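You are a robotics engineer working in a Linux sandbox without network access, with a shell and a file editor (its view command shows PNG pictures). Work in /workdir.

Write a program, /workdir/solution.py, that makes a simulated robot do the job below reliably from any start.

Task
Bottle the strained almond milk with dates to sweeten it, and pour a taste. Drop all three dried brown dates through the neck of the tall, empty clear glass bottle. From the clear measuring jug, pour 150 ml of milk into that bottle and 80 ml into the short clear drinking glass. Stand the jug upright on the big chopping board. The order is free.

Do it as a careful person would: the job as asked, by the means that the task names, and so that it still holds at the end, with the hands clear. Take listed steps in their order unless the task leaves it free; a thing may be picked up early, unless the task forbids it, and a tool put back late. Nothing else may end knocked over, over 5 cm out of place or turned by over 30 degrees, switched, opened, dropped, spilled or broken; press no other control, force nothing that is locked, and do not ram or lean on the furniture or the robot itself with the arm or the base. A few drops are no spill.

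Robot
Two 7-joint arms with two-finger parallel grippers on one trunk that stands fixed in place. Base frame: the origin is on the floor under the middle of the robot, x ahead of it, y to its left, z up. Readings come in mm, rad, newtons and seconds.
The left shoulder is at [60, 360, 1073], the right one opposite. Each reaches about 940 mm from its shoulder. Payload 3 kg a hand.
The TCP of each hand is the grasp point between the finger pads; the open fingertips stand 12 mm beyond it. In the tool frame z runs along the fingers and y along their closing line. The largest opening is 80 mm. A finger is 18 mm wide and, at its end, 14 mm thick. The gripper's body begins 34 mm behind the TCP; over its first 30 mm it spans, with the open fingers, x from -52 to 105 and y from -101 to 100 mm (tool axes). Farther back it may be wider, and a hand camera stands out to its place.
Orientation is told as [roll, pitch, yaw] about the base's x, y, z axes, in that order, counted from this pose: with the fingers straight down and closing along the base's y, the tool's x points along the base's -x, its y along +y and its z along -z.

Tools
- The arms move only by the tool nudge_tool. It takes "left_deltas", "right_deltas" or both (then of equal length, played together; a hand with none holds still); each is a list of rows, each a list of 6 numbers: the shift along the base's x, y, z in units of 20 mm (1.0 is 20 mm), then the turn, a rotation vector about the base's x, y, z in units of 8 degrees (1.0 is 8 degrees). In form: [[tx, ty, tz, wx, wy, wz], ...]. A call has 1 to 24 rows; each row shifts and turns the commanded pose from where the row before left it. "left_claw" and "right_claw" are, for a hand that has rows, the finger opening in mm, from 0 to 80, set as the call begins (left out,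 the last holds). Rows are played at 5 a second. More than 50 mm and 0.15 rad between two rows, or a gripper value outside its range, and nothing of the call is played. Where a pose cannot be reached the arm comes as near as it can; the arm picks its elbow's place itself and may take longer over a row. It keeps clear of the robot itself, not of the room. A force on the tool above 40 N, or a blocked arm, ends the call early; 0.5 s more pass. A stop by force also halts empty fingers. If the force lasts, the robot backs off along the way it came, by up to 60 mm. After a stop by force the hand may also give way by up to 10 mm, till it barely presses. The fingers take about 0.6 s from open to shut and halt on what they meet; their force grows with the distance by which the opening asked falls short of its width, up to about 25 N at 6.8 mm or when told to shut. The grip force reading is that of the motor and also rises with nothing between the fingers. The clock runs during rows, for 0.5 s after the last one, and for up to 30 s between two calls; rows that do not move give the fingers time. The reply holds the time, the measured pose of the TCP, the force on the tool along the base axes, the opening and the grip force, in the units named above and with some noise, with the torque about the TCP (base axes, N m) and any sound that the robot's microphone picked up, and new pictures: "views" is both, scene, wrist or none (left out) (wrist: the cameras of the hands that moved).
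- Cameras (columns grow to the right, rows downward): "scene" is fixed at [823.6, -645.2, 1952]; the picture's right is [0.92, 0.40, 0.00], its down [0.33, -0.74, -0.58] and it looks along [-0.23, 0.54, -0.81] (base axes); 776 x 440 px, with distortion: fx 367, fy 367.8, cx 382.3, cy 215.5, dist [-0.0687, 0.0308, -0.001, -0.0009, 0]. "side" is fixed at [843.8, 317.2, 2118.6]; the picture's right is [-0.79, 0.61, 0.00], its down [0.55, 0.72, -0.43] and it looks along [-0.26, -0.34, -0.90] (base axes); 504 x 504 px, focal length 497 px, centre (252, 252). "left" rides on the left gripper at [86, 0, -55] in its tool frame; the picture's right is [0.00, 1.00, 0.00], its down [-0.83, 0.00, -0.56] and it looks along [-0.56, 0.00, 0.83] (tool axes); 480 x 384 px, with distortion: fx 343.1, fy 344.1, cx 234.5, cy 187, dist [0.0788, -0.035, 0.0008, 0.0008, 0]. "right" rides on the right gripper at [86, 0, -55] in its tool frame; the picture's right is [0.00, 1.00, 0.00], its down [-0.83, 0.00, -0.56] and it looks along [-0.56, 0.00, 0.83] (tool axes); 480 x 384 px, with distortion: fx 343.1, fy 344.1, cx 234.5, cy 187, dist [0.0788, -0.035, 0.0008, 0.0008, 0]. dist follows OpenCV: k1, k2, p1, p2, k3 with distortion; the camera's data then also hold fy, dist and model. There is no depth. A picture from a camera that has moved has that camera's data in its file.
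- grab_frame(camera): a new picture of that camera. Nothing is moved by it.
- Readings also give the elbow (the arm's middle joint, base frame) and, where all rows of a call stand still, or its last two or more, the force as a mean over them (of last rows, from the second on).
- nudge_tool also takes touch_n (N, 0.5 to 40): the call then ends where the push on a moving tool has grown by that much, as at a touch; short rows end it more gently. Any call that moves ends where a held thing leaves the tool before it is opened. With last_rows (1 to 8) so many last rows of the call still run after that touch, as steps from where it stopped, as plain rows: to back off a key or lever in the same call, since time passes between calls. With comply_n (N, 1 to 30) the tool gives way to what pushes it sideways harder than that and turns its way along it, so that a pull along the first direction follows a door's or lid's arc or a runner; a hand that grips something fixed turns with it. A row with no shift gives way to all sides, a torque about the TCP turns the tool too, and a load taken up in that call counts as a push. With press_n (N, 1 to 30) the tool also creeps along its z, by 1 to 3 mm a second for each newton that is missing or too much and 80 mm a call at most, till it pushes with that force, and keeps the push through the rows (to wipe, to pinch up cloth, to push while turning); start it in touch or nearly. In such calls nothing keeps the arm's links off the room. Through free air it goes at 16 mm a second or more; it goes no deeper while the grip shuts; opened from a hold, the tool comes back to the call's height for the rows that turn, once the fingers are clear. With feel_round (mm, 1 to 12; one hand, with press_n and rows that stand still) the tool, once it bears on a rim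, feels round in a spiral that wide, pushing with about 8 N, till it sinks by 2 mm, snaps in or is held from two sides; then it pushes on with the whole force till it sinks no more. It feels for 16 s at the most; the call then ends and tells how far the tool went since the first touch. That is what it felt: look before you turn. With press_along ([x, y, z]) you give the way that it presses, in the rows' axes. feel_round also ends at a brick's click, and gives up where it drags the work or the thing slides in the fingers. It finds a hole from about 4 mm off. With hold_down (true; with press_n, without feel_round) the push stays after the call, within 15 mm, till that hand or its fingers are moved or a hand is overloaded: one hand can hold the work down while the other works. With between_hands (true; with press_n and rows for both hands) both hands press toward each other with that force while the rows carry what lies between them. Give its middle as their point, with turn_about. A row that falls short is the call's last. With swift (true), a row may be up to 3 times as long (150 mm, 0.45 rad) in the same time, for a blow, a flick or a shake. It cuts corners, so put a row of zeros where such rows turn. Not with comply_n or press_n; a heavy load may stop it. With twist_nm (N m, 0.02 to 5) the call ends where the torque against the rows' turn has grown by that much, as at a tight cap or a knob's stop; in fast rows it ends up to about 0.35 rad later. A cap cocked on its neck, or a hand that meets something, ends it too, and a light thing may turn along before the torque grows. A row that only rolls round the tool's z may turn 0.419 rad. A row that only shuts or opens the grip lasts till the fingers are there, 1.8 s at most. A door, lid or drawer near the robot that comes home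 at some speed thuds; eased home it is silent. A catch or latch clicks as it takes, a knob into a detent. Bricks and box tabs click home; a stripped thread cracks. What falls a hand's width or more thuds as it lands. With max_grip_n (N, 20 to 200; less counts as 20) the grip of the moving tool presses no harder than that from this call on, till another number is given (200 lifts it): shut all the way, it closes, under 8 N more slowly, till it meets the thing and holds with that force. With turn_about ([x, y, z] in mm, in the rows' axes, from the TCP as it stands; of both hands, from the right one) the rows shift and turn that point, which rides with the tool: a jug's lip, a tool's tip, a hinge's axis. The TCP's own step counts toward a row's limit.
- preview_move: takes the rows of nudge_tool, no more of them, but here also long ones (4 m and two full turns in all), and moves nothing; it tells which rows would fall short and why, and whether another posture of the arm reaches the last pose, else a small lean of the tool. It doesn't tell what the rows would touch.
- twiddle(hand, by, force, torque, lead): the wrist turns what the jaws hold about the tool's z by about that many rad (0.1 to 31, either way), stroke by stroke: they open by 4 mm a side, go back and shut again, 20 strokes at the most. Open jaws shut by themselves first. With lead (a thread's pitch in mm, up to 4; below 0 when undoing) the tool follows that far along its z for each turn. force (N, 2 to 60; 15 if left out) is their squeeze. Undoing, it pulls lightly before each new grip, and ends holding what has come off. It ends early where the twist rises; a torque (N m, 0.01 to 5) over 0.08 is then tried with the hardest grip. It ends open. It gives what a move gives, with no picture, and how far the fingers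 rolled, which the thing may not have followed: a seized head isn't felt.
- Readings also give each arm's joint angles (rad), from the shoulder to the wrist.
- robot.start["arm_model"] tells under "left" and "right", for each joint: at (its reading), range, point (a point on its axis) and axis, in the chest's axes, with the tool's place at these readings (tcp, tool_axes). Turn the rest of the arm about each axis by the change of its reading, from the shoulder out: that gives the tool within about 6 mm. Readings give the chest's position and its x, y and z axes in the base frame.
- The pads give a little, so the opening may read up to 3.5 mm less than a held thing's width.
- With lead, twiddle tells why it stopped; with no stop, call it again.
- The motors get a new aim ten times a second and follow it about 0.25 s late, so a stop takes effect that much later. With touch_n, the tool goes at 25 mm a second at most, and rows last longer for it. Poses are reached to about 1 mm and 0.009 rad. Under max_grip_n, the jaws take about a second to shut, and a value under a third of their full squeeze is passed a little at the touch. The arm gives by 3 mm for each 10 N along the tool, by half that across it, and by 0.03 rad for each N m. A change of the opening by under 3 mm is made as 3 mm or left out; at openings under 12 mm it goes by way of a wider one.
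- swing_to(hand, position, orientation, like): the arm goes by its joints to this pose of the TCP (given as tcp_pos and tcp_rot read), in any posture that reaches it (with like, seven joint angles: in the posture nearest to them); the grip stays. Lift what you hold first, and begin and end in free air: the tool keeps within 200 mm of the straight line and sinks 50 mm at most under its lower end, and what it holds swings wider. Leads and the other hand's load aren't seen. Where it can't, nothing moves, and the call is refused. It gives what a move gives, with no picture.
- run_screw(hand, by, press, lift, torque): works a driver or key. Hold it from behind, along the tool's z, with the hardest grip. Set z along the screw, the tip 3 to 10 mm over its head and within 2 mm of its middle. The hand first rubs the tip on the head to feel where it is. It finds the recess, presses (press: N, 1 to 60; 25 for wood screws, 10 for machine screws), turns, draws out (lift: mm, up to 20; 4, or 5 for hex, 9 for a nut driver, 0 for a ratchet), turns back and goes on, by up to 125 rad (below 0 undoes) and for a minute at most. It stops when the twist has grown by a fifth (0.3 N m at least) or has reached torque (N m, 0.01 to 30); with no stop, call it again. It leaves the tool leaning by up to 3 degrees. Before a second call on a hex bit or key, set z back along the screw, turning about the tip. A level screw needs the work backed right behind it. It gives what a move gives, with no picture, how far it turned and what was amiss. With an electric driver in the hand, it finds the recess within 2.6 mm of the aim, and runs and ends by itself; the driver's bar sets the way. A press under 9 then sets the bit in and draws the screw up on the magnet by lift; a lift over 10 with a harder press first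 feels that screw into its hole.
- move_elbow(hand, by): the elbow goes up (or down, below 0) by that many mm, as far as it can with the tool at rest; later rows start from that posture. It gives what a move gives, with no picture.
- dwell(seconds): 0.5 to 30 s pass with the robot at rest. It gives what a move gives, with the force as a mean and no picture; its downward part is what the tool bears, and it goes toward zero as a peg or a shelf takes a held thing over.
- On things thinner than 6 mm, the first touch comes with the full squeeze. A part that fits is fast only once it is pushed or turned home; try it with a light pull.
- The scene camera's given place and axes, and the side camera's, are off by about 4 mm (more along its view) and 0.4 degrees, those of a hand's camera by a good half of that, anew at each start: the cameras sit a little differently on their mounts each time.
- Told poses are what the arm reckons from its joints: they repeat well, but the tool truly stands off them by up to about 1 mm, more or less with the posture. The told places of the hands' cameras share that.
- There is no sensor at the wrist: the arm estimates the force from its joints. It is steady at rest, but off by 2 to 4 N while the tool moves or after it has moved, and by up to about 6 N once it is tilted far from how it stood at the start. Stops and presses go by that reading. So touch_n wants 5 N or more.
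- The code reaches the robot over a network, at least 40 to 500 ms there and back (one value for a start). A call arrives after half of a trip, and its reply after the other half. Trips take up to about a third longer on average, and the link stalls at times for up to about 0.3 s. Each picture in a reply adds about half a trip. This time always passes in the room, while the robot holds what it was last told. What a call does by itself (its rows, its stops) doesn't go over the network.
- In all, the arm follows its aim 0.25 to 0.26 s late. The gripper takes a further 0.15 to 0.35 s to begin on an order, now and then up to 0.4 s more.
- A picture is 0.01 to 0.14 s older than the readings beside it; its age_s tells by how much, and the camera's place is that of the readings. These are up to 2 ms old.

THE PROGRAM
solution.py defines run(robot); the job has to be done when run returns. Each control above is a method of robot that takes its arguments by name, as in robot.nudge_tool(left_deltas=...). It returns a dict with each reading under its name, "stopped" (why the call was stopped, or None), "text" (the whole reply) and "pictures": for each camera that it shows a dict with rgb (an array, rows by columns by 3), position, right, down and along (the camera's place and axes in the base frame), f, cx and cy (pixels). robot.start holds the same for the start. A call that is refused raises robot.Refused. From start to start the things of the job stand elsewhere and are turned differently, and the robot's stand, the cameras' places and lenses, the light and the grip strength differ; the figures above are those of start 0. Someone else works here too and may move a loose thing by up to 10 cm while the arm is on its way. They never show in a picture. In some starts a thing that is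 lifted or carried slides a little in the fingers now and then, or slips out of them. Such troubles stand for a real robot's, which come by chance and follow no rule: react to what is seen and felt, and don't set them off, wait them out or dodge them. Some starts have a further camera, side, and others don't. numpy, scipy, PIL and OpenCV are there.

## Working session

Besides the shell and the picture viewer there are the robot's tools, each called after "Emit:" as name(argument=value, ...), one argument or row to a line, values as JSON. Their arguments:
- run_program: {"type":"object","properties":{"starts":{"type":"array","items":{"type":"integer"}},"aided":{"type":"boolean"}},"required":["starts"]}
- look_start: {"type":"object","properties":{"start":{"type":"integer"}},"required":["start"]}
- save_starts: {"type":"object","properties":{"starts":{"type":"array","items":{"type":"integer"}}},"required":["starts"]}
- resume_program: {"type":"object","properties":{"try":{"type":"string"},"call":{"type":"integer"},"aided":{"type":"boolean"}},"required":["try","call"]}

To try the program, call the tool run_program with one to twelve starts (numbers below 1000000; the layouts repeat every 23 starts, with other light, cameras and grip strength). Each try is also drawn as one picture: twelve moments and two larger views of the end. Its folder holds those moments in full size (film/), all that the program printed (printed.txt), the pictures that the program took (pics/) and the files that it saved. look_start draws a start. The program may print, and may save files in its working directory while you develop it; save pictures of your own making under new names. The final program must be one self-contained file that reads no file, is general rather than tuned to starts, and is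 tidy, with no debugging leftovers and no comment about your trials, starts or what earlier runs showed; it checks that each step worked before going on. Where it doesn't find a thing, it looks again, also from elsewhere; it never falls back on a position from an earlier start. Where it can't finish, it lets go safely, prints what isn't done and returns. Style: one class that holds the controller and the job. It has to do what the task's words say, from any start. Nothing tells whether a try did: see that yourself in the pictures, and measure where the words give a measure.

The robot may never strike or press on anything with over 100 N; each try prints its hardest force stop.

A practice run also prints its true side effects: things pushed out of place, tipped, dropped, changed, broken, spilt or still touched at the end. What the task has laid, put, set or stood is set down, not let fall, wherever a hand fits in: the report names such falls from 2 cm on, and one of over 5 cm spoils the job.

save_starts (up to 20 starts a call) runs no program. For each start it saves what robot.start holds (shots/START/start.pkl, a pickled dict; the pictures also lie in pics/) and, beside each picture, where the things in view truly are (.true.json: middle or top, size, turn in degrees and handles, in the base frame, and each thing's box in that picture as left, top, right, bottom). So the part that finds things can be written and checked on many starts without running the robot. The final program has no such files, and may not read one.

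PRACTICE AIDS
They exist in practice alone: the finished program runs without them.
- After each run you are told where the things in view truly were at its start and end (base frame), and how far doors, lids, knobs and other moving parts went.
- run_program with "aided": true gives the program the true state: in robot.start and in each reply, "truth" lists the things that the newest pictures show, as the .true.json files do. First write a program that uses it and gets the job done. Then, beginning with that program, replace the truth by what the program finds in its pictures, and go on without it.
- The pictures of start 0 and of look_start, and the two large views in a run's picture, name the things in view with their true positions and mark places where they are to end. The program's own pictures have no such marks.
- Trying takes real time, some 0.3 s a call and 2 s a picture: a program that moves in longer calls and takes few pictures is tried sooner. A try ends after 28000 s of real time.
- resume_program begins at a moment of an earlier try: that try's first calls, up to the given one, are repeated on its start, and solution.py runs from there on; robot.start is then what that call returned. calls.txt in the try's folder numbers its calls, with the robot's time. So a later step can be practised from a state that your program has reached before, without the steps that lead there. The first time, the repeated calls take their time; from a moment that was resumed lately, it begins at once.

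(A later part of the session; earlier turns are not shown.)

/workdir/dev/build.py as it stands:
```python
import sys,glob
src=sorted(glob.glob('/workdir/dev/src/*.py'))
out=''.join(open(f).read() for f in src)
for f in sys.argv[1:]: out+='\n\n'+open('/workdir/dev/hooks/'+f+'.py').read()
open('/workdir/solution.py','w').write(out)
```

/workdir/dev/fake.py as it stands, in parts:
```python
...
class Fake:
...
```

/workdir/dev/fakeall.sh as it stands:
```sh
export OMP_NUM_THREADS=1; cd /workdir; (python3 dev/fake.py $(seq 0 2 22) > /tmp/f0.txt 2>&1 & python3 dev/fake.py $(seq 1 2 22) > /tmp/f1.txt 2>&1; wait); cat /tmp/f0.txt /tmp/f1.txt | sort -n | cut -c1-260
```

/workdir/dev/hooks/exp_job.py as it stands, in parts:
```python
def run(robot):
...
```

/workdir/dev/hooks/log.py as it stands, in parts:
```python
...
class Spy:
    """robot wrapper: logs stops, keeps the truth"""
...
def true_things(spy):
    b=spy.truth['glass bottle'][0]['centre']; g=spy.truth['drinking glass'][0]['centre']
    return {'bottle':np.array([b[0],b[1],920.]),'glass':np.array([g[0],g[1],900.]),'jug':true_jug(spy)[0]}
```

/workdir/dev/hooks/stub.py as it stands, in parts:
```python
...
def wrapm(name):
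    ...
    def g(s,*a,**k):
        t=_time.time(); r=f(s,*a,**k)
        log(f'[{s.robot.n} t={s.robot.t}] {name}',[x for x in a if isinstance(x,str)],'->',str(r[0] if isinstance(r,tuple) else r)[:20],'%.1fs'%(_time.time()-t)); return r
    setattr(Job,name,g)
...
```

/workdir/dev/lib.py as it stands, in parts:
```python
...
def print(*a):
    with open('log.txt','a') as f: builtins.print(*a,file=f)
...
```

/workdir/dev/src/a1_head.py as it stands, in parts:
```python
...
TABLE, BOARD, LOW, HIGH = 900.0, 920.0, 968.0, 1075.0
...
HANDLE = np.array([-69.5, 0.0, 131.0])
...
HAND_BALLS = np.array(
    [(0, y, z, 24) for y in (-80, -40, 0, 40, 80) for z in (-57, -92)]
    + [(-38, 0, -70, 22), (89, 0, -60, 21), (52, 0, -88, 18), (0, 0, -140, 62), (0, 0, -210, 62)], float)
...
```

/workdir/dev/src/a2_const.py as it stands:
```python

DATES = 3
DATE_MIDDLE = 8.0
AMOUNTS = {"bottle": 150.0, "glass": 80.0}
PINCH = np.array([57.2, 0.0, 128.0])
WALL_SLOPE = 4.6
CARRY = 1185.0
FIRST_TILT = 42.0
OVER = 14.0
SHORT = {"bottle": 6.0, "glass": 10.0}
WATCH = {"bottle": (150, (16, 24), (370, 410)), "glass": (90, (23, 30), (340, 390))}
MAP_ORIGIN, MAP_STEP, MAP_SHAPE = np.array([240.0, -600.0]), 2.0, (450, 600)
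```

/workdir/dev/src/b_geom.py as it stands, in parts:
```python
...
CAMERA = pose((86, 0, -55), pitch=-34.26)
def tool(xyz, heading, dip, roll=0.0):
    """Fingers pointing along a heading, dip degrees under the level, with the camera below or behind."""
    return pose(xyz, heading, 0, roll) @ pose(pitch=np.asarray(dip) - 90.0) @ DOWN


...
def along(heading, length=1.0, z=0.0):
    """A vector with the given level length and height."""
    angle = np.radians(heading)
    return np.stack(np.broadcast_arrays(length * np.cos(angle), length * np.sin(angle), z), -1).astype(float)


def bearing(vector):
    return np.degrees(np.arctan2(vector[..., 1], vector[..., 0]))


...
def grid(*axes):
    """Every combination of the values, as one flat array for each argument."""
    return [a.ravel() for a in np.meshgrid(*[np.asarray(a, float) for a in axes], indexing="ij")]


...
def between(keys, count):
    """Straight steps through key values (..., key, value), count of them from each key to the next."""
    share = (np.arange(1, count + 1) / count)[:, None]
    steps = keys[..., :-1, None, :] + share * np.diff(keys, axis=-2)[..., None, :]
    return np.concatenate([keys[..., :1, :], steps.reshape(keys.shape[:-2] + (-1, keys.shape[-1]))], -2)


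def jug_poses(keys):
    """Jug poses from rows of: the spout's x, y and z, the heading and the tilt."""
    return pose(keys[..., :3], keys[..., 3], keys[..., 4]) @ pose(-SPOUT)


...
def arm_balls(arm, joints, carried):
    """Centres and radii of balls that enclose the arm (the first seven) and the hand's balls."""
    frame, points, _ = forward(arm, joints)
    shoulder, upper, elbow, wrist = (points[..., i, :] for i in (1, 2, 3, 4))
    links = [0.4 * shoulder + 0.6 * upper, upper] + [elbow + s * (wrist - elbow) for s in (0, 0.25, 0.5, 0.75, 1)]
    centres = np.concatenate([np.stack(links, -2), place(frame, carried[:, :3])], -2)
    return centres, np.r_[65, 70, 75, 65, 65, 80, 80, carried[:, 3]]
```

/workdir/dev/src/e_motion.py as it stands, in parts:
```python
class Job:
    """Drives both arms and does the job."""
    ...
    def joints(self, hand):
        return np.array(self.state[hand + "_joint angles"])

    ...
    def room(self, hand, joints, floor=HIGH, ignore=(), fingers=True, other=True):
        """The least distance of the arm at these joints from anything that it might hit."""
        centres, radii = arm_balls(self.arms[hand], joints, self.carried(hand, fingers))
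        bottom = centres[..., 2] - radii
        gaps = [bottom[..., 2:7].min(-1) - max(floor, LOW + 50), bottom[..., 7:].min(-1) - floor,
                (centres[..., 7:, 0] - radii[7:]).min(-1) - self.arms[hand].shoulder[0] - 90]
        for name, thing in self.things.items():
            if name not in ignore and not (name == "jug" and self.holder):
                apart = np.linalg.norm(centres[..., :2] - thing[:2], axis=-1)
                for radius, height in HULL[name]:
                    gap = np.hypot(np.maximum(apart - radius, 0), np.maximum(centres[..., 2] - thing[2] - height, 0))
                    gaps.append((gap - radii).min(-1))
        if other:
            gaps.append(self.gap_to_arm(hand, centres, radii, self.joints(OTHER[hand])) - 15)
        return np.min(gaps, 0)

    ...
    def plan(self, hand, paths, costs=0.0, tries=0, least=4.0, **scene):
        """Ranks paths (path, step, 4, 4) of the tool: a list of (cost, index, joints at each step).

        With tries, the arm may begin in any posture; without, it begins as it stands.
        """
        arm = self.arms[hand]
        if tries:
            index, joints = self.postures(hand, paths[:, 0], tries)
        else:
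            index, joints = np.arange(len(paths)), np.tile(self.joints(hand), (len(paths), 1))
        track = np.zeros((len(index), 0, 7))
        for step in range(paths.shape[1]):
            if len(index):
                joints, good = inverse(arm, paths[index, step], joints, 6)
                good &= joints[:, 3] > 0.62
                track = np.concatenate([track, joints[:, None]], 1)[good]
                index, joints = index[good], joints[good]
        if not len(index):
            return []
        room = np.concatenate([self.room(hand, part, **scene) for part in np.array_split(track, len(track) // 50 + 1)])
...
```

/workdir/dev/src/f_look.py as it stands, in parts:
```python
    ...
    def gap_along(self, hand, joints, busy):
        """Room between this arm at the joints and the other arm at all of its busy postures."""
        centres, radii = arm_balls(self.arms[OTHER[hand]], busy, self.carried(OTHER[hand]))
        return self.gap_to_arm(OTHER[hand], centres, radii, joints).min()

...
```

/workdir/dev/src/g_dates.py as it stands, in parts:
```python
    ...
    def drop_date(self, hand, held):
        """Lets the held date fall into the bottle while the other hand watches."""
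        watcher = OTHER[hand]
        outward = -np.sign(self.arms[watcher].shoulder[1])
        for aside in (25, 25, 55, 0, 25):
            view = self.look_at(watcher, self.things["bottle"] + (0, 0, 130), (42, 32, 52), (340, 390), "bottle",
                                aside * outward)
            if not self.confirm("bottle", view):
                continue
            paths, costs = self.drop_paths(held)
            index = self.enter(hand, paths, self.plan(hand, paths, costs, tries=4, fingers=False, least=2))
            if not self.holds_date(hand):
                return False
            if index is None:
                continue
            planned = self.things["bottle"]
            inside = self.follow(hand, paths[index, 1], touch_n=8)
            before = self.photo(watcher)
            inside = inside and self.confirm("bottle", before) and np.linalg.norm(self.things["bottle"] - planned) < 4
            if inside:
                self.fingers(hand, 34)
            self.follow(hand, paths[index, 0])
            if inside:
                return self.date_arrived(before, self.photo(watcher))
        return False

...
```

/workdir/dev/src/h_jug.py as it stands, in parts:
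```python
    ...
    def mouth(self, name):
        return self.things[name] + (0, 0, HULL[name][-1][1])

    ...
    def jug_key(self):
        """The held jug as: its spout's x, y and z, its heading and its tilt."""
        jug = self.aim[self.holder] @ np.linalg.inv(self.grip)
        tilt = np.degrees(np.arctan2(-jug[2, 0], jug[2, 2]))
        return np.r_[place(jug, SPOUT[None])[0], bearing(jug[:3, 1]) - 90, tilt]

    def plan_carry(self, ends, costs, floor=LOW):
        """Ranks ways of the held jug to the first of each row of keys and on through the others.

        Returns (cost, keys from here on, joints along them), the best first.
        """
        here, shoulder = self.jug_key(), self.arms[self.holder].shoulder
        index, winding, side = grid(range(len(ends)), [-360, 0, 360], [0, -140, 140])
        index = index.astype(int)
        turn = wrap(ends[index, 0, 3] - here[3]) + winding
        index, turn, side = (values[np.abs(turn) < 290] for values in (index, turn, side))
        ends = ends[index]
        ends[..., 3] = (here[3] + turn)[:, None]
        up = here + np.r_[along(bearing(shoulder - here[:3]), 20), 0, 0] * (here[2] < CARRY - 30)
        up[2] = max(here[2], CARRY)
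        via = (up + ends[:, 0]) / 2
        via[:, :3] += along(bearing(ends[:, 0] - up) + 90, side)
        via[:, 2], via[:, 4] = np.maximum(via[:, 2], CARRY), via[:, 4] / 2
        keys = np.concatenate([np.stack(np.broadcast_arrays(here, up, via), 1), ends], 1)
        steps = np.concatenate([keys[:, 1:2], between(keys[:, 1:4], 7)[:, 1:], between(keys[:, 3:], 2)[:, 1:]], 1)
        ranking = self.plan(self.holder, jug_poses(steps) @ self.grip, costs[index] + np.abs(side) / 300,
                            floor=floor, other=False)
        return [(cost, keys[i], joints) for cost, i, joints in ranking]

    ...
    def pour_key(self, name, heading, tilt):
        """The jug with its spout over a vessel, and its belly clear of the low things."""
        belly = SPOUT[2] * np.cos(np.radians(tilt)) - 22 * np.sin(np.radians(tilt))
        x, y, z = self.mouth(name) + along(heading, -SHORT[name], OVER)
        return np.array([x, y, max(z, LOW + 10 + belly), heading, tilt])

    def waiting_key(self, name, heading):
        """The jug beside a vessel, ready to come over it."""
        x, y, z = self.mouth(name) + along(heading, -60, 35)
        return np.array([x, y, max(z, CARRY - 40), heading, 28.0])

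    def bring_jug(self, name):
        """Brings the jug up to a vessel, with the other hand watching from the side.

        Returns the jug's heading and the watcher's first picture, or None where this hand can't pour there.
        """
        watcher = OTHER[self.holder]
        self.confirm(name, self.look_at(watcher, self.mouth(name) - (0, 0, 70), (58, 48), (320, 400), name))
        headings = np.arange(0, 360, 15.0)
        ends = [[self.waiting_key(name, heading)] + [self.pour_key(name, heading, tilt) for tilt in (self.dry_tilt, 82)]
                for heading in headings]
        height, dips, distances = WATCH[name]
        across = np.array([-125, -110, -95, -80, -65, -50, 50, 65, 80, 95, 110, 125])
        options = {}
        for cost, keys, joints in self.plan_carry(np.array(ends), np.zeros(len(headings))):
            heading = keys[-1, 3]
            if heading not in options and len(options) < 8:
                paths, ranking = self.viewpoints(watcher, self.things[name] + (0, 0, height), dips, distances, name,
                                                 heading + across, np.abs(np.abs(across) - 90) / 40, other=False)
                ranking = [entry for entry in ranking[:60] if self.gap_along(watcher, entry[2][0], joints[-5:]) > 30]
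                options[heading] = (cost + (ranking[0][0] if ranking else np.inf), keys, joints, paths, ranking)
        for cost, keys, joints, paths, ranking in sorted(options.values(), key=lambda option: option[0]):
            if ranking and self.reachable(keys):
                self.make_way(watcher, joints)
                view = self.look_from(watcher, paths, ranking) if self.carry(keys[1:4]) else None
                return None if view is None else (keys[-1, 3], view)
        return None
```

```bash
cd /workdir; sed -i 's/(42, 32, 52), (340, 390), "bottle",/(42, 32, 22), (340, 400, 470), "bottle",/' dev/src/g_dates.py; sed -i 's/(58, 48), (320, 400), name))/(58, 45, 32), (320, 400, 480), name))/' dev/src/h_jug.py; sed -i 's/(16, 24), (370, 410))/(16, 24), (370, 410, 460))/; s/(23, 30), (340, 390))/(23, 30), (340, 390, 450))/' dev/src/a2_const.py; python3 dev/build.py log stub exp_job; python3 dev/fake.py 5; cat /tmp/fake/0_5/log.txt | cut -c1-200 | tail -32; JIT=1 bash dev/fakeall.sh | sed 's/9999*//g; s/0000*//g'
```

```text
5 cpu 3 sim 223 drops 3 noroute 0 notarr 0 take:True | bring bottle:None | bring glass:-105.0 | stand right:True | take:True | bring bottle:None | stand left:True | take:True | bring bottle:None | stand right:True
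   fingers left 0 22 5.0
[67 t=88.8] grasp_jug ['left'] -> True 0.0s
[69 t=92.6] lift_jug [] -> True 0.0s
[69 t=92.6] take_jug [] -> True 0.1s
[73 t=99.4] bring_jug ['bottle'] -> None 0.1s
[77 t=104.4] retire ['right'] -> None 0.0s
[82 t=116.2] bring_jug ['glass'] -> -105.0 0.7s
   q [-0.61 -0.7   0.37  2.4  -0.03  1.24 -2.13] [ 0.79  0.31 -0.1   1.5   0.49  1.36 -1.69] true (array([ 421.5 ,  422.48, 1052.  ]), -105.00000000001853, 0) believed [ 397.53  332.96 1145.   -105.  
   q [-0.57 -1.05  0.85  2.7  -0.21  1.05 -1.71] true (array([406.6 , 366.68, 996.7 ]), -105.00000000000841, 0) believed [ 384.59  284.66 1023.   -105.     63.  ]
[100 t=140.3] retire ['right'] -> None 0.0s
   jug [565.96 -56.03 918.  ] -95.21225458532535 0
[107 t=156.9] stand_jug ['right'] -> True 0.4s
[108 t=159.4] retire ['left'] -> None 0.0s
   jug [565.96 -56.03 918.  ] -95.21225458532535 0
   fingers right 0 22 5.0
[115 t=170.9] grasp_jug ['right'] -> True 0.0s
[117 t=174.3] lift_jug [] -> True 0.0s
[117 t=174.3] take_jug [] -> True 0.1s
[117 t=174.3] bring_jug ['bottle'] -> None 0.1s
   jug [ 552.04 -147.96  918.  ] -113.79254471144873 0
[124 t=186.3] stand_jug ['left'] -> True 0.2s
[127 t=193.8] retire ['right'] -> None 0.0s
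   jug [ 552.04 -147.96  918.  ] -113.79254471144873 0
   fingers left 0 22 5.0
[132 t=200.3] grasp_jug ['left'] -> True 0.0s
[134 t=203.7] lift_jug [] -> True 0.0s
[134 t=203.7] take_jug [] -> True 0.1s
[136 t=206.2] bring_jug ['bottle'] -> None 0.1s
   jug [570.01 -92.05 918.  ] -103.24305019188643 0
[143 t=217.8] stand_jug ['right'] -> True 0.3s
[144 t=220.3] retire ['left'] -> None 0.0s
[145 t=222.8] retire ['right'] -> None 0.0s
0 cpu 3 sim 203 drops 3 noroute 0 notarr 0 take:True | bring bottle:-135.0 | bring glass:-45.0 | stand:True
1 cpu 3 sim 189 drops 3 noroute 0 notarr 0 take:True | bring bottle:-119. | bring glass:-60.0 | stand:True
2 cpu 3 sim 189 drops 3 noroute 0 notarr 0 take:True | bring bottle:-119. | bring glass:-149. | stand:True
3 cpu 3 sim 187 drops 3 noroute 0 notarr 0 take:True | bring bottle:-135.0 | bring glass:-44. | stand:True
4 cpu 3 sim 201 drops 3 noroute 0 notarr 0 take:True | bring bottle:-120.0 | bring glass:-134. | stand:True
5 cpu 3 sim 230 drops 3 noroute 0 notarr 0 take:True | bring bottle:None | bring glass:-45.0 | stand right:True | take:True | bring bottle:-90.0 | stand:True
6 cpu 3 sim 205 drops 3 noroute 0 notarr 0 take:True | bring bottle:None | bring glass:-44. | stand right:True | take:True | bring bottle:None | stand left:True | take:True | bring bottle:None | stand right:True
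7 cpu 3 sim 195 drops 3 noroute 0 notarr 0 take:True | bring bottle:-119. | bring glass:-44. | stand:True
8 cpu 3 sim 197 drops 3 noroute 0 notarr 0 take:True | bring bottle:-150.0 | bring glass:-45. | stand:True
9 cpu 3 sim 232 drops 3 noroute 0 notarr 0 pick_date:None | pick_date:None | take:True | bring bottle:-135.0 | bring glass:-44. | stand:True
10 cpu 3 sim 195 drops 3 noroute 0 notarr 0 take:True | bring bottle:-150.0 | bring glass:-45. | stand:True
11 cpu 3 sim 196 drops 3 noroute 0 notarr 0 take:True | bring bottle:-135.0 | bring glass:-45.0 | stand:True
12 cpu 3 sim 202 drops 3 noroute 0 notarr 0 turn left:None | take:True | bring bottle:-149. | bring glass:-150. | stand:True
13 cpu 3 sim 193 drops 3 noroute 0 notarr 0 take:True | bring bottle:-150. | bring glass:-45. | stand:True
14 cpu 3 sim 216 drops 3 noroute 0 notarr 0 turn left:None | take:True | bring bottle:-135.0 | bring glass:-135.0 | stand:True
15 cpu 3 sim 215 drops 3 noroute 0 notarr 0 turn left:None | take:True | bring bottle:-105. | bring glass:-45. | stand:True
16 cpu 3 sim 213 drops 3 noroute 0 notarr 0 turn left:None | take:True | bring bottle:-135.0 | bring glass:-45.0 | stand:True
17 cpu 3 sim 221 drops 3 noroute 0 notarr 0 turn left:None | take:True | bring bottle:-135.0 | bring glass:-134. | stand:True
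18 cpu 3 sim 195 drops 3 noroute 0 notarr 0 take:True | bring bottle:-135.0 | bring glass:-135.0 | stand:True
19 cpu 3 sim 182 drops 3 noroute 0 notarr 0 take:True | bring bottle:-150.0 | bring glass:-45. | stand:True
20 cpu 3 sim 140 drops 1 noroute 0 notarr 0 pick_date:None | pick_date:None | pick_date:None | pick_date:None | pick_date:None | pick_date:None | pick_date:None | pick_date:None | pick_date:None | take:True | bring bottle:-135.0 | bring glass:-44. | stan
21 cpu 3 sim 189 drops 3 noroute 0 notarr 0 take:True | bring bottle:-120. | bring glass:-60.0 | stand:True
22 cpu 3 sim 215 drops 3 noroute 0 notarr 0 turn left:None | take:True | bring bottle:-120. | bring glass:-75.0 | stand:True
```

```bash
cd /workdir; cat > dev/t4.py <<'E'
from fake import *
import builtins
for n,hand in ((5,'right'),(5,'left'),(0,'left'),(0,'right'),(6,'left')):
    f=Fake(n); spy=Spy(f); j=Job(spy); j.things=true_things(spy); j.holder=hand; j.grip=tool(HANDLE,0,75)
    hs=np.arange(-180,180,15.)
    ends=np.array([[j.waiting_key('bottle',h)]+[j.pour_key('bottle',h,t) for t in (42,82)] for h in hs])
    r=j.plan(hand,jug_poses(between(ends,3))@j.grip,tries=20,floor=LOW,other=False)
    best={}
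    for c,i,tr in r: best.setdefault(hs[i],(c,tr))
    builtins.print(n,hand,' '.join(f"{h:.0f}:{v[0]:.1f}(q4 {v[1][:,3].min():.2f},q7 {v[1][0,6]:.1f})" for h,v in sorted(best.items())))
E
cd dev; python3 t4.py
```

```text
5 right -90:4.0(q4 1.03,q7 1.9) -75:2.8(q4 1.25,q7 1.6) -60:3.1(q4 0.91,q7 1.5) 75:4.6(q4 0.63,q7 -1.4) 90:2.9(q4 1.12,q7 -1.6) 105:2.9(q4 1.15,q7 -1.9) 120:3.6(q4 0.88,q7 -2.1)
5 left 
0 left -150:4.4(q4 0.71,q7 -2.3) -135:3.1(q4 1.05,q7 -2.0) -120:2.8(q4 1.28,q7 -1.8) -105:3.0(q4 1.01,q7 -1.5) 30:4.4(q4 0.62,q7 1.3) 45:2.7(q4 1.12,q7 1.6) 60:3.0(q4 1.19,q7 1.6) 75:4.5(q4 0.96,q7 1.9)
0 right -60:4.1(q4 0.87,q7 1.8) -45:2.9(q4 0.99,q7 1.6) 120:3.0(q4 1.06,q7 -1.7) 135:3.8(q4 0.83,q7 -1.9)
6 left -120:3.3(q4 0.92,q7 -1.8) -105:4.5(q4 0.63,q7 -1.6) 45:4.7(q4 0.63,q7 1.7) 60:3.5(q4 0.90,q7 1.6)
```

```bash
cd /workdir; python3 - <<'E'
p='/workdir/dev/src/h_jug.py'; s=open(p).read()
s=s.replace('''        x, y, z = self.mouth(name) + along(heading, -60, 35)
        return np.array([x, y, max(z, CARRY - 40), heading, 28.0])''','''        x, y, z = self.mouth(name) + along(heading, -45, 28)
        return np.array([x, y, max(z, CARRY - 50), heading, FIRST_TILT - 2])''')
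s=s.replace('''        index, winding, side = grid(range(len(ends)), [-360, 0, 360], [0, -140, 140])''','''        index, winding, side, lean = grid(range(len(ends)), [-360, 0, 360], [0, -140, 140], [0.5, 1.2])''')
s=s.replace('''        index, turn, side = (values[np.abs(turn) < 290] for values in (index, turn, side))''','''        index, turn, side, lean = (values[np.abs(turn) < 290] for values in (index, turn, side, lean))''')
s=s.replace("via[:, 4] / 2","np.minimum(via[:, 4] * lean, FIRST_TILT)")
s=s.replace('''        across = np.array([-125, -110, -95, -80, -65, -50, 50, 65, 80, 95, 110, 125])
''','''        across = np.r_[25:180:15, -25:-180:-15]
''')
s=s.replace('''heading + across, np.abs(np.abs(across) - 90) / 40, other=False)
                ranking = [entry for entry in ranking[:60] if self.gap_along(watcher, entry[2][0], joints[-5:]) > 30]
''','''heading + across, ((np.abs(across) - 95) / 45) ** 2, other=False)
                ranking = [entry for entry in ranking[:100] if self.gap_along(watcher, entry[2][0], joints[-5:]) > 30
                           and self.in_sight(name, paths[entry[1], 0], joints[-5:])]
''')
s=s.replace('''    def bring_jug(self''','''    def in_sight(self, name, watching, busy):
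        """Whether the pouring arm leaves the view of a vessel's foot and mouth free."""
        eye = (watching @ CAMERA)[:3, 3]
        points = between(np.array([self.things[name], eye, self.mouth(name)]), 12)
        centres, radii = arm_balls(self.arms[self.holder], busy, HAND_BALLS)
        return (np.linalg.norm(centres[..., None, :] - points, axis=-1).min(-1) - radii).min() > 15

    def bring_jug(self''')
open(p,'w').write(s)
p='/workdir/dev/hooks/stub.py'; s=open(p).read()
s=s.replace("str(r[0] if isinstance(r,tuple) else r)[:20]","(round(r[0]) if name=='bring_jug' and r else str(r[0] if isinstance(r,tuple) else r)[:20])")
open(p,'w').write(s)
E
python3 dev/build.py log stub exp_job; (cd dev; python3 t4.py);  bash dev/fakeall.sh; JIT=1 bash dev/fakeall.sh | grep -E "None|False"
```

```text
5 right -180:5.1(q4 0.80,q7 -3.0) -165:6.3(q4 0.76,q7 -3.0) -105:4.5(q4 1.08,q7 2.0) -90:3.6(q4 1.19,q7 1.8) -75:2.7(q4 1.27,q7 1.6) -60:3.2(q4 0.91,q7 1.4) 75:4.7(q4 0.62,q7 -1.3) 90:3.0(q4 1.12,q7 -1.5) 105:2.9(q4 1.25,q7 -1.8) 120:3.1(q4 1.16,q7 -2.0) 135:3.3(q4 1.06,q7 -2.2) 150:3.6(q4 0.96,q7 -2.5) 165:4.1(q4 0.87,q7 -2.7)
5 left 
0 left -180:3.6(q4 0.97,q7 -2.6) -165:3.3(q4 1.05,q7 -2.4) -150:3.2(q4 1.14,q7 -2.1) -135:3.0(q4 1.23,q7 -1.9) -120:2.9(q4 1.31,q7 -1.7) -105:3.1(q4 1.01,q7 -1.4) 45:2.8(q4 1.12,q7 1.5) 60:2.9(q4 1.28,q7 1.6) 75:3.9(q4 1.19,q7 1.8) 90:4.7(q4 1.08,q7 2.0) 135:5.6(q4 0.86,q7 -3.1) 150:5.1(q4 0.87,q7 -3.1) 165:4.5(q4 0.90,q7 -2.9)
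0 right -75:4.7(q4 0.87,q7 1.9) -60:3.3(q4 1.03,q7 1.7) -45:2.9(q4 0.99,q7 1.6) 120:3.1(q4 1.06,q7 -1.6) 135:3.1(q4 1.04,q7 -1.8) 150:3.6(q4 0.91,q7 -2.1) 165:4.4(q4 0.73,q7 -2.3)
6 left -150:4.6(q4 0.65,q7 -2.2) -135:3.7(q4 0.87,q7 -2.0) -120:3.1(q4 1.01,q7 -1.7) -105:4.6(q4 0.62,q7 -1.5) 60:3.1(q4 0.99,q7 1.6) 75:4.6(q4 0.82,q7 1.8)
0 cpu 4 sim 190 drops 3 noroute 0 notarr 0 take:True | bring bottle:-150 | bring glass:-45 | stand:True
1 cpu 4 sim 187 drops 3 noroute 0 notarr 0 take:True | bring bottle:-150 | bring glass:-45 | stand:True
2 cpu 4 sim 185 drops 3 noroute 0 notarr 0 take:True | bring bottle:-135 | bring glass:0 | stand:True
3 cpu 4 sim 190 drops 3 noroute 0 notarr 0 take:True | bring bottle:-150 | bring glass:-45 | stand:True
4 cpu 4 sim 196 drops 3 noroute 0 notarr 0 take:True | bring bottle:-135 | bring glass:-150 | stand:True
5 cpu 6 sim 143 drops 3 noroute 0 notarr 0 take:True | bring bottle:None | bring glass:-30 | stand right:False | grasp right:False | turn right:None | turn right:None | turn right:None | turn right:None | turn right:None | turn right:None | turn right:None | t
6 cpu 3 sim 190 drops 3 noroute 0 notarr 0 take:True | bring bottle:-120 | bring glass:-165 | stand:True
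7 cpu 4 sim 191 drops 3 noroute 0 notarr 0 take:True | bring bottle:-135 | bring glass:-45 | stand:True
8 cpu 5 sim 194 drops 3 noroute 0 notarr 0 take:True | bring bottle:-150 | bring glass:-45 | stand:True
9 cpu 5 sim 195 drops 3 noroute 0 notarr 0 take:True | bring bottle:-135 | bring glass:-45 | stand:True
10 cpu 5 sim 183 drops 3 noroute 0 notarr 0 take:True | bring bottle:-150 | bring glass:-60 | stand:True
11 cpu 5 sim 183 drops 3 noroute 0 notarr 0 take:True | bring bottle:-135 | bring glass:-45 | stand:True
12 cpu 5 sim 208 drops 3 noroute 0 notarr 0 turn left:None | take:True | bring bottle:-150 | bring glass:-75 | stand:True
13 cpu 5 sim 190 drops 3 noroute 0 notarr 0 take:True | bring bottle:-150 | bring glass:-45 | stand:True
14 cpu 5 sim 212 drops 3 noroute 0 notarr 0 turn left:None | take:True | bring bottle:-150 | bring glass:-90 | stand:True
15 cpu 5 sim 220 drops 3 noroute 0 notarr 0 turn left:None | take:True | bring bottle:-105 | bring glass:-75 | stand:True
16 cpu 5 sim 190 drops 3 noroute 0 notarr 0 take:True | bring bottle:-135 | bring glass:-60 | stand:True
17 cpu 5 sim 210 drops 3 noroute 0 notarr 0 turn left:None | take:True | bring bottle:-135 | bring glass:-45 | stand:True
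18 cpu 5 sim 192 drops 3 noroute 0 notarr 0 take:True | bring bottle:-135 | bring glass:15 | stand:True
19 cpu 5 sim 183 drops 3 noroute 0 notarr 0 take:True | bring bottle:-150 | bring glass:-45 | stand:True
20 cpu 5 sim 177 drops 3 noroute 0 notarr 0 take:True | bring bottle:-105 | bring glass:-45 | stand:True
21 cpu 5 sim 189 drops 3 noroute 0 notarr 0 take:True | bring bottle:-150 | bring glass:-60 | stand:True
22 cpu 5 sim 231 drops 3 noroute 0 notarr 0 turn left:None | take:True | bring bottle:-135 | bring glass:-150 | stand:True
5 cpu 6 sim 143 drops 3 noroute 0 notarr 0 take:True | bring bottle:None | bring glass:-30 | stand right:False | grasp right:False | turn right:None | turn right:None | turn right:None | turn right:None | turn right:None | turn right:None | turn right:None | t
6 cpu 5 sim 207 drops 3 noroute 0 notarr 0 take:True | bring bottle:None | bring glass:-45 | stand right:True | take:True | bring bottle:None | stand left:True | take:True | bring bottle:None | stand right:True
9 cpu 5 sim 228 drops 3 noroute 0 notarr 0 pick_date:None | pick_date:None | take:True | bring bottle:-135 | bring glass:-45 | stand:True
12 cpu 5 sim 200 drops 3 noroute 0 notarr 0 turn left:None | take:True | bring bottle:-150 | bring glass:-150 | stand:True
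14 cpu 5 sim 218 drops 3 noroute 0 notarr 0 turn left:None | take:True | bring bottle:-135 | bring glass:-150 | stand:True
15 cpu 4 sim 222 drops 3 noroute 0 notarr 0 turn left:None | take:True | bring bottle:-135 | bring glass:-45 | stand:True
16 cpu 5 sim 209 drops 3 noroute 0 notarr 0 turn left:None | take:True | bring bottle:-135 | bring glass:-45 | stand:True
17 cpu 5 sim 214 drops 3 noroute 0 notarr 0 turn left:None | take:True | bring bottle:-150 | bring glass:-150 | stand:True
20 cpu 5 sim 137 drops 1 noroute 0 notarr 0 pick_date:None | pick_date:None | pick_date:None | pick_date:None | pick_date:None | pick_date:None | pick_date:None | pick_date:None | pick_date:None | take:True | bring bottle:-150 | bring glass:-45 | stand:True
22 cpu 4 sim 214 drops 3 noroute 0 notarr 0 turn left:None | take:True | bring bottle:-120 | bring glass:-75 | stand:True
```

```bash
cd /workdir; cat > dev/t5.py <<'E'
from fake import *
import builtins,sys
_p=Job.plan; 
def plan(s,hand,paths,costs=0.,tries=0,least=4.,**k):
    r=_p(s,hand,paths,costs,tries,least,**k)
    if not r:
        import inspect
        r2=_p(s,hand,paths,costs,tries,-1000,**k)
        builtins.print(inspect.stack()[1].function,hand,len(paths),'ik ok',len(r2),s.joints(hand), s.jug_key() if s.holder else '', s.things)
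        if r2:
            rooms=[s.room(hand,x[2],**k) for x in r2]; b=np.argmax([x.min() for x in rooms]); builtins.print(rooms[b])
    return r
Job.plan=plan
os.chdir('/tmp'); run(Fake(int(sys.argv[1]),int(sys.argv[2])))
E
cd dev; python3 t5.py 5 0 | head -8; python3 t5.py 6 1 | head;  python3 t5.py 20 1 | head -3; grep -m3 -i date /tmp/fake/1_20/log.txt
```

```text
plan_carry left 228 ik ok 0 [-0.12  0.65  0.52  1.04 -0.31  1.7  -3.19] [ 604.97  287.55 1135.   -201.      0.  ] {'bottle': array([ 679., -239.,  920.]), 'glass': array([382., 275., 900.]), 'jug': array([685.13, 260.09, 900.  ]), 'funnel': array([555., 418., 900.])}
plan_carry left 606 ik ok 486 [-0.77 -1.1   0.57  2.4   0.05  2.04 -1.06] [ 343.03  297.5  1135.    -30.     40.  ] {'bottle': array([ 679., -239.,  920.]), 'glass': array([382., 275., 900.]), 'jug': array([685.13, 260.09, 900.  ]), 'funnel': array([555., 418., 900.])}
[ -2.39  18.04  38.75  59.08  69.07  64.89  64.02  70.24  79.25  92.87 116.71 144.65 146.64 144.57 143.   115.5   88.    54.    20.  ]
take_jug right 3 ik ok 0 [ 1.08 -0.4  -0.03  2.56  0.2   0.43 -0.33] [ 343.03  297.5  1135.    -30.     40.  ] {'bottle': array([ 679., -239.,  920.]), 'glass': array([382., 275., 900.]), 'jug': array([685.13, 260.09, 900.  ]), 'funnel': array([555., 418., 900.])}
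take_jug right 3 ik ok 0 [ 0.91  0.87 -0.53  0.78  0.89  1.45 -1.52] [ 539.29  380.   1316.61    0.     10.  ] {'bottle': array([ 679., -239.,  920.]), 'glass': array([382., 275., 900.]), 'jug': array([ 458.5,  380. , 1190.8]), 'funnel': array([555., 418., 900.])}
turn_jug right 1200 ik ok 0 [ 0.91  0.87 -0.53  0.78  0.89  1.45 -1.52] [ 539.29  380.   1316.61    0.     10.  ] {'bottle': array([ 679., -239.,  920.]), 'glass': array([382., 275., 900.]), 'jug': array([ 458.5,  380. , 1190.8]), 'funnel': array([555., 418., 900.])}
take_jug right 3 ik ok 0 [ 0.91  0.87 -0.53  0.78  0.89  1.45 -1.52] [ 539.29  380.   1316.61    0.     10.  ] {'bottle': array([ 679., -239.,  920.]), 'glass': array([382., 275., 900.]), 'jug': array([ 458.5,  380. , 1190.8]), 'funnel': array([555., 418., 900.])}
turn_jug right 1200 ik ok 0 [ 0.91  0.87 -0.53  0.78  0.89  1.45 -1.52] [ 539.29  380.   1316.61    0.     10.  ] {'bottle': array([ 679., -239.,  920.]), 'glass': array([382., 275., 900.]), 'jug': array([ 458.5,  380. , 1190.8]), 'funnel': array([555., 418., 900.])}
plan_carry left 234 ik ok 0 [ 0.25  0.25 -0.08  1.67  0.12  0.97 -0.38] [ 854.02  160.46 1135.    -28.38    0.  ] {'bottle': array([686.13,  17.29, 920.  ]), 'glass': array([604.21, 244.22, 900.  ]), 'jug': array([807.06, 190.41, 900.  ]), 'funnel': array([605., 368., 900.])}
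plan_carry right 228 ik ok 0 [ 0.61 -0.12 -0.02  2.1  -0.28  1.09  1.37] [ 637.08 -187.21 1135.    -38.34    0.  ] {'bottle': array([686.13,  17.29, 920.  ]), 'glass': array([604.21, 244.22, 900.  ]), 'jug': array([ 596.03, -138.05,  918.  ]), 'funnel': array([605., 368., 900.])}
plan_carry left 234 ik ok 0 [ 0.72  0.08  0.01  1.91  0.02  0.89 -0.06] [ 626.56 -161.28 1135.    -44.88    0.  ] {'bottle': array([686.13,  17.29, 920.  ]), 'glass': array([604.21, 244.22, 900.  ]), 'jug': array([ 588.05, -122.  ,  918.  ]), 'funnel': array([605., 368., 900.])}
pick_date right 150 ik ok 27 [0.28 0.15 0.1  1.9  1.57 1.34 1.11]  {'bottle': array([573.87,  43.39, 920.  ]), 'glass': array([626., 260., 900.]), 'jug': array([793.41, 342.44, 900.  ]), 'funnel': array([605., 418., 900.])}
[173.46 104.94  34.28  -6.92]
pick_date left 150 ik ok 0 [ 0.31 -0.41  0.04  2.11  0.17  1.26 -0.68]  {'bottle': array([573.87,  43.39, 920.  ]), 'glass': array([626., 260., 900.]), 'jug': array([793.41, 342.44, 900.  ]), 'funnel': array([605., 418., 900.])}
[16 t=20.3] pick_date [] -> right 0.2s
   dates [[np.float64(573.8), np.float64(44.0), 938], [np.float64(920.0251386430673), np.float64(-158.13930761437405), np.float64(927.0)], [809.0, -21.0, 928.0]]
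[26 t=34.1] drop_date ['right'] -> True 0.2s
```

```bash
cd /workdir; cat > dev/t4.py <<'E'
from fake import *
import builtins
f=Fake(0); spy=Spy(f); j=Job(spy); hand='left'; j.holder=hand
for dip in (75,82,90):
  j.grip=tool(HANDLE,0,dip)
  for t0 in (42,48,54,60):
    o=[]
    for d in range(660,860,10):
        j.things={'bottle':np.array([60,360,920.])+along(-35,d)}
        hs=np.arange(-180,180,7.5)
        ends=np.array([[j.pour_key('bottle',h,t) for t in (t0,76)] for h in hs])
        r=j.plan(hand,jug_poses(between(ends,3))@j.grip,tries=10,floor=LOW,other=False)
        if r: o=(d,sorted(set(hs[i] for _,i,_ in r)))
    builtins.print(dip,t0,o[0],np.array(o[1]))
E
cd dev; python3 t4.py
```

```text
75 42 700 [-165.  -157.5 -150.  -142.5 -135.  -127.5 -120.    52.5   60.    67.5   75.    82.5]
75 48 720 [-180.  -172.5  120.   135.   142.5  150.   157.5  165.   172.5]
75 54 740 [-180.  -172.5  127.5  135.   142.5  150.   157.5  165.   172.5]
75 60 770 [120.  127.5 135.  142.5 150.  157.5 165.  172.5]
82 42 720 [-180.  -172.5 -165.  -157.5 -150.  -142.5   75.   135.   142.5  150.   157.5  165.   172.5]
82 48 740 [-180.  -172.5  135.   142.5  150.   157.5  165.   172.5]
82 54 770 [135.  142.5 150.  157.5 165. ]
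82 60 790 [135.  142.5 150.  157.5 165.  172.5]
90 42 740 [-180.  -172.5 -165.  -157.5 -150.   135.   142.5  150.   157.5  165.   172.5]
90 48 770 [127.5 135.  142.5 150.  157.5]
90 54 790 [135.  142.5 150.  157.5 165. ]
90 60 810 [127.5 135.  142.5 150.  157.5 165. ]
```

```bash
cd /workdir; python3 - <<'E'
p='/workdir/dev/src/e_motion.py'; s=open(p).read()
s=s.replace('''            index, joints = np.arange(len(paths)), np.tile(self.joints(hand), (len(paths), 1))
''','''            index, joints = np.arange(len(paths)), np.tile(self.joints(hand), (len(paths), 1))
            least = min(least, self.room(hand, self.joints(hand), **scene) - 1)
''')
s=s.replace('''(centres[..., 7:, 0] - radii[7:]).min(-1) - self.arms[hand].shoulder[0] - 90]''','''(centres[..., 7:, 0] - radii[7:]).min(-1) - self.arms[hand].shoulder[0] - 90]''')
open(p,'w').write(s)
p='/workdir/dev/src/h_jug.py'; s=open(p).read()
s=s.replace('''        up = here + np.r_[along(bearing(shoulder - here[:3]), 20), 0, 0] * (here[2] < CARRY - 30)
        up[2] = max(here[2], CARRY)
''','''        up = here.copy()
        if here[4] < 20:
            inward = shoulder - here[:3]
            up[:3] += along(bearing(inward), 20 * (np.linalg.norm(inward) > 600), max(CARRY - here[2], 0))
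''')
open(p,'w').write(s)
E
python3 dev/build.py log stub exp_job; bash dev/fakeall.sh | grep -E "e:None|s:None|False|^5"
```

```text
5 cpu 5 sim 215 drops 3 noroute 0 notarr 0 take:True | bring bottle:None | bring glass:-30 | stand right:True | take:True | bring bottle:-75 | stand:True
```

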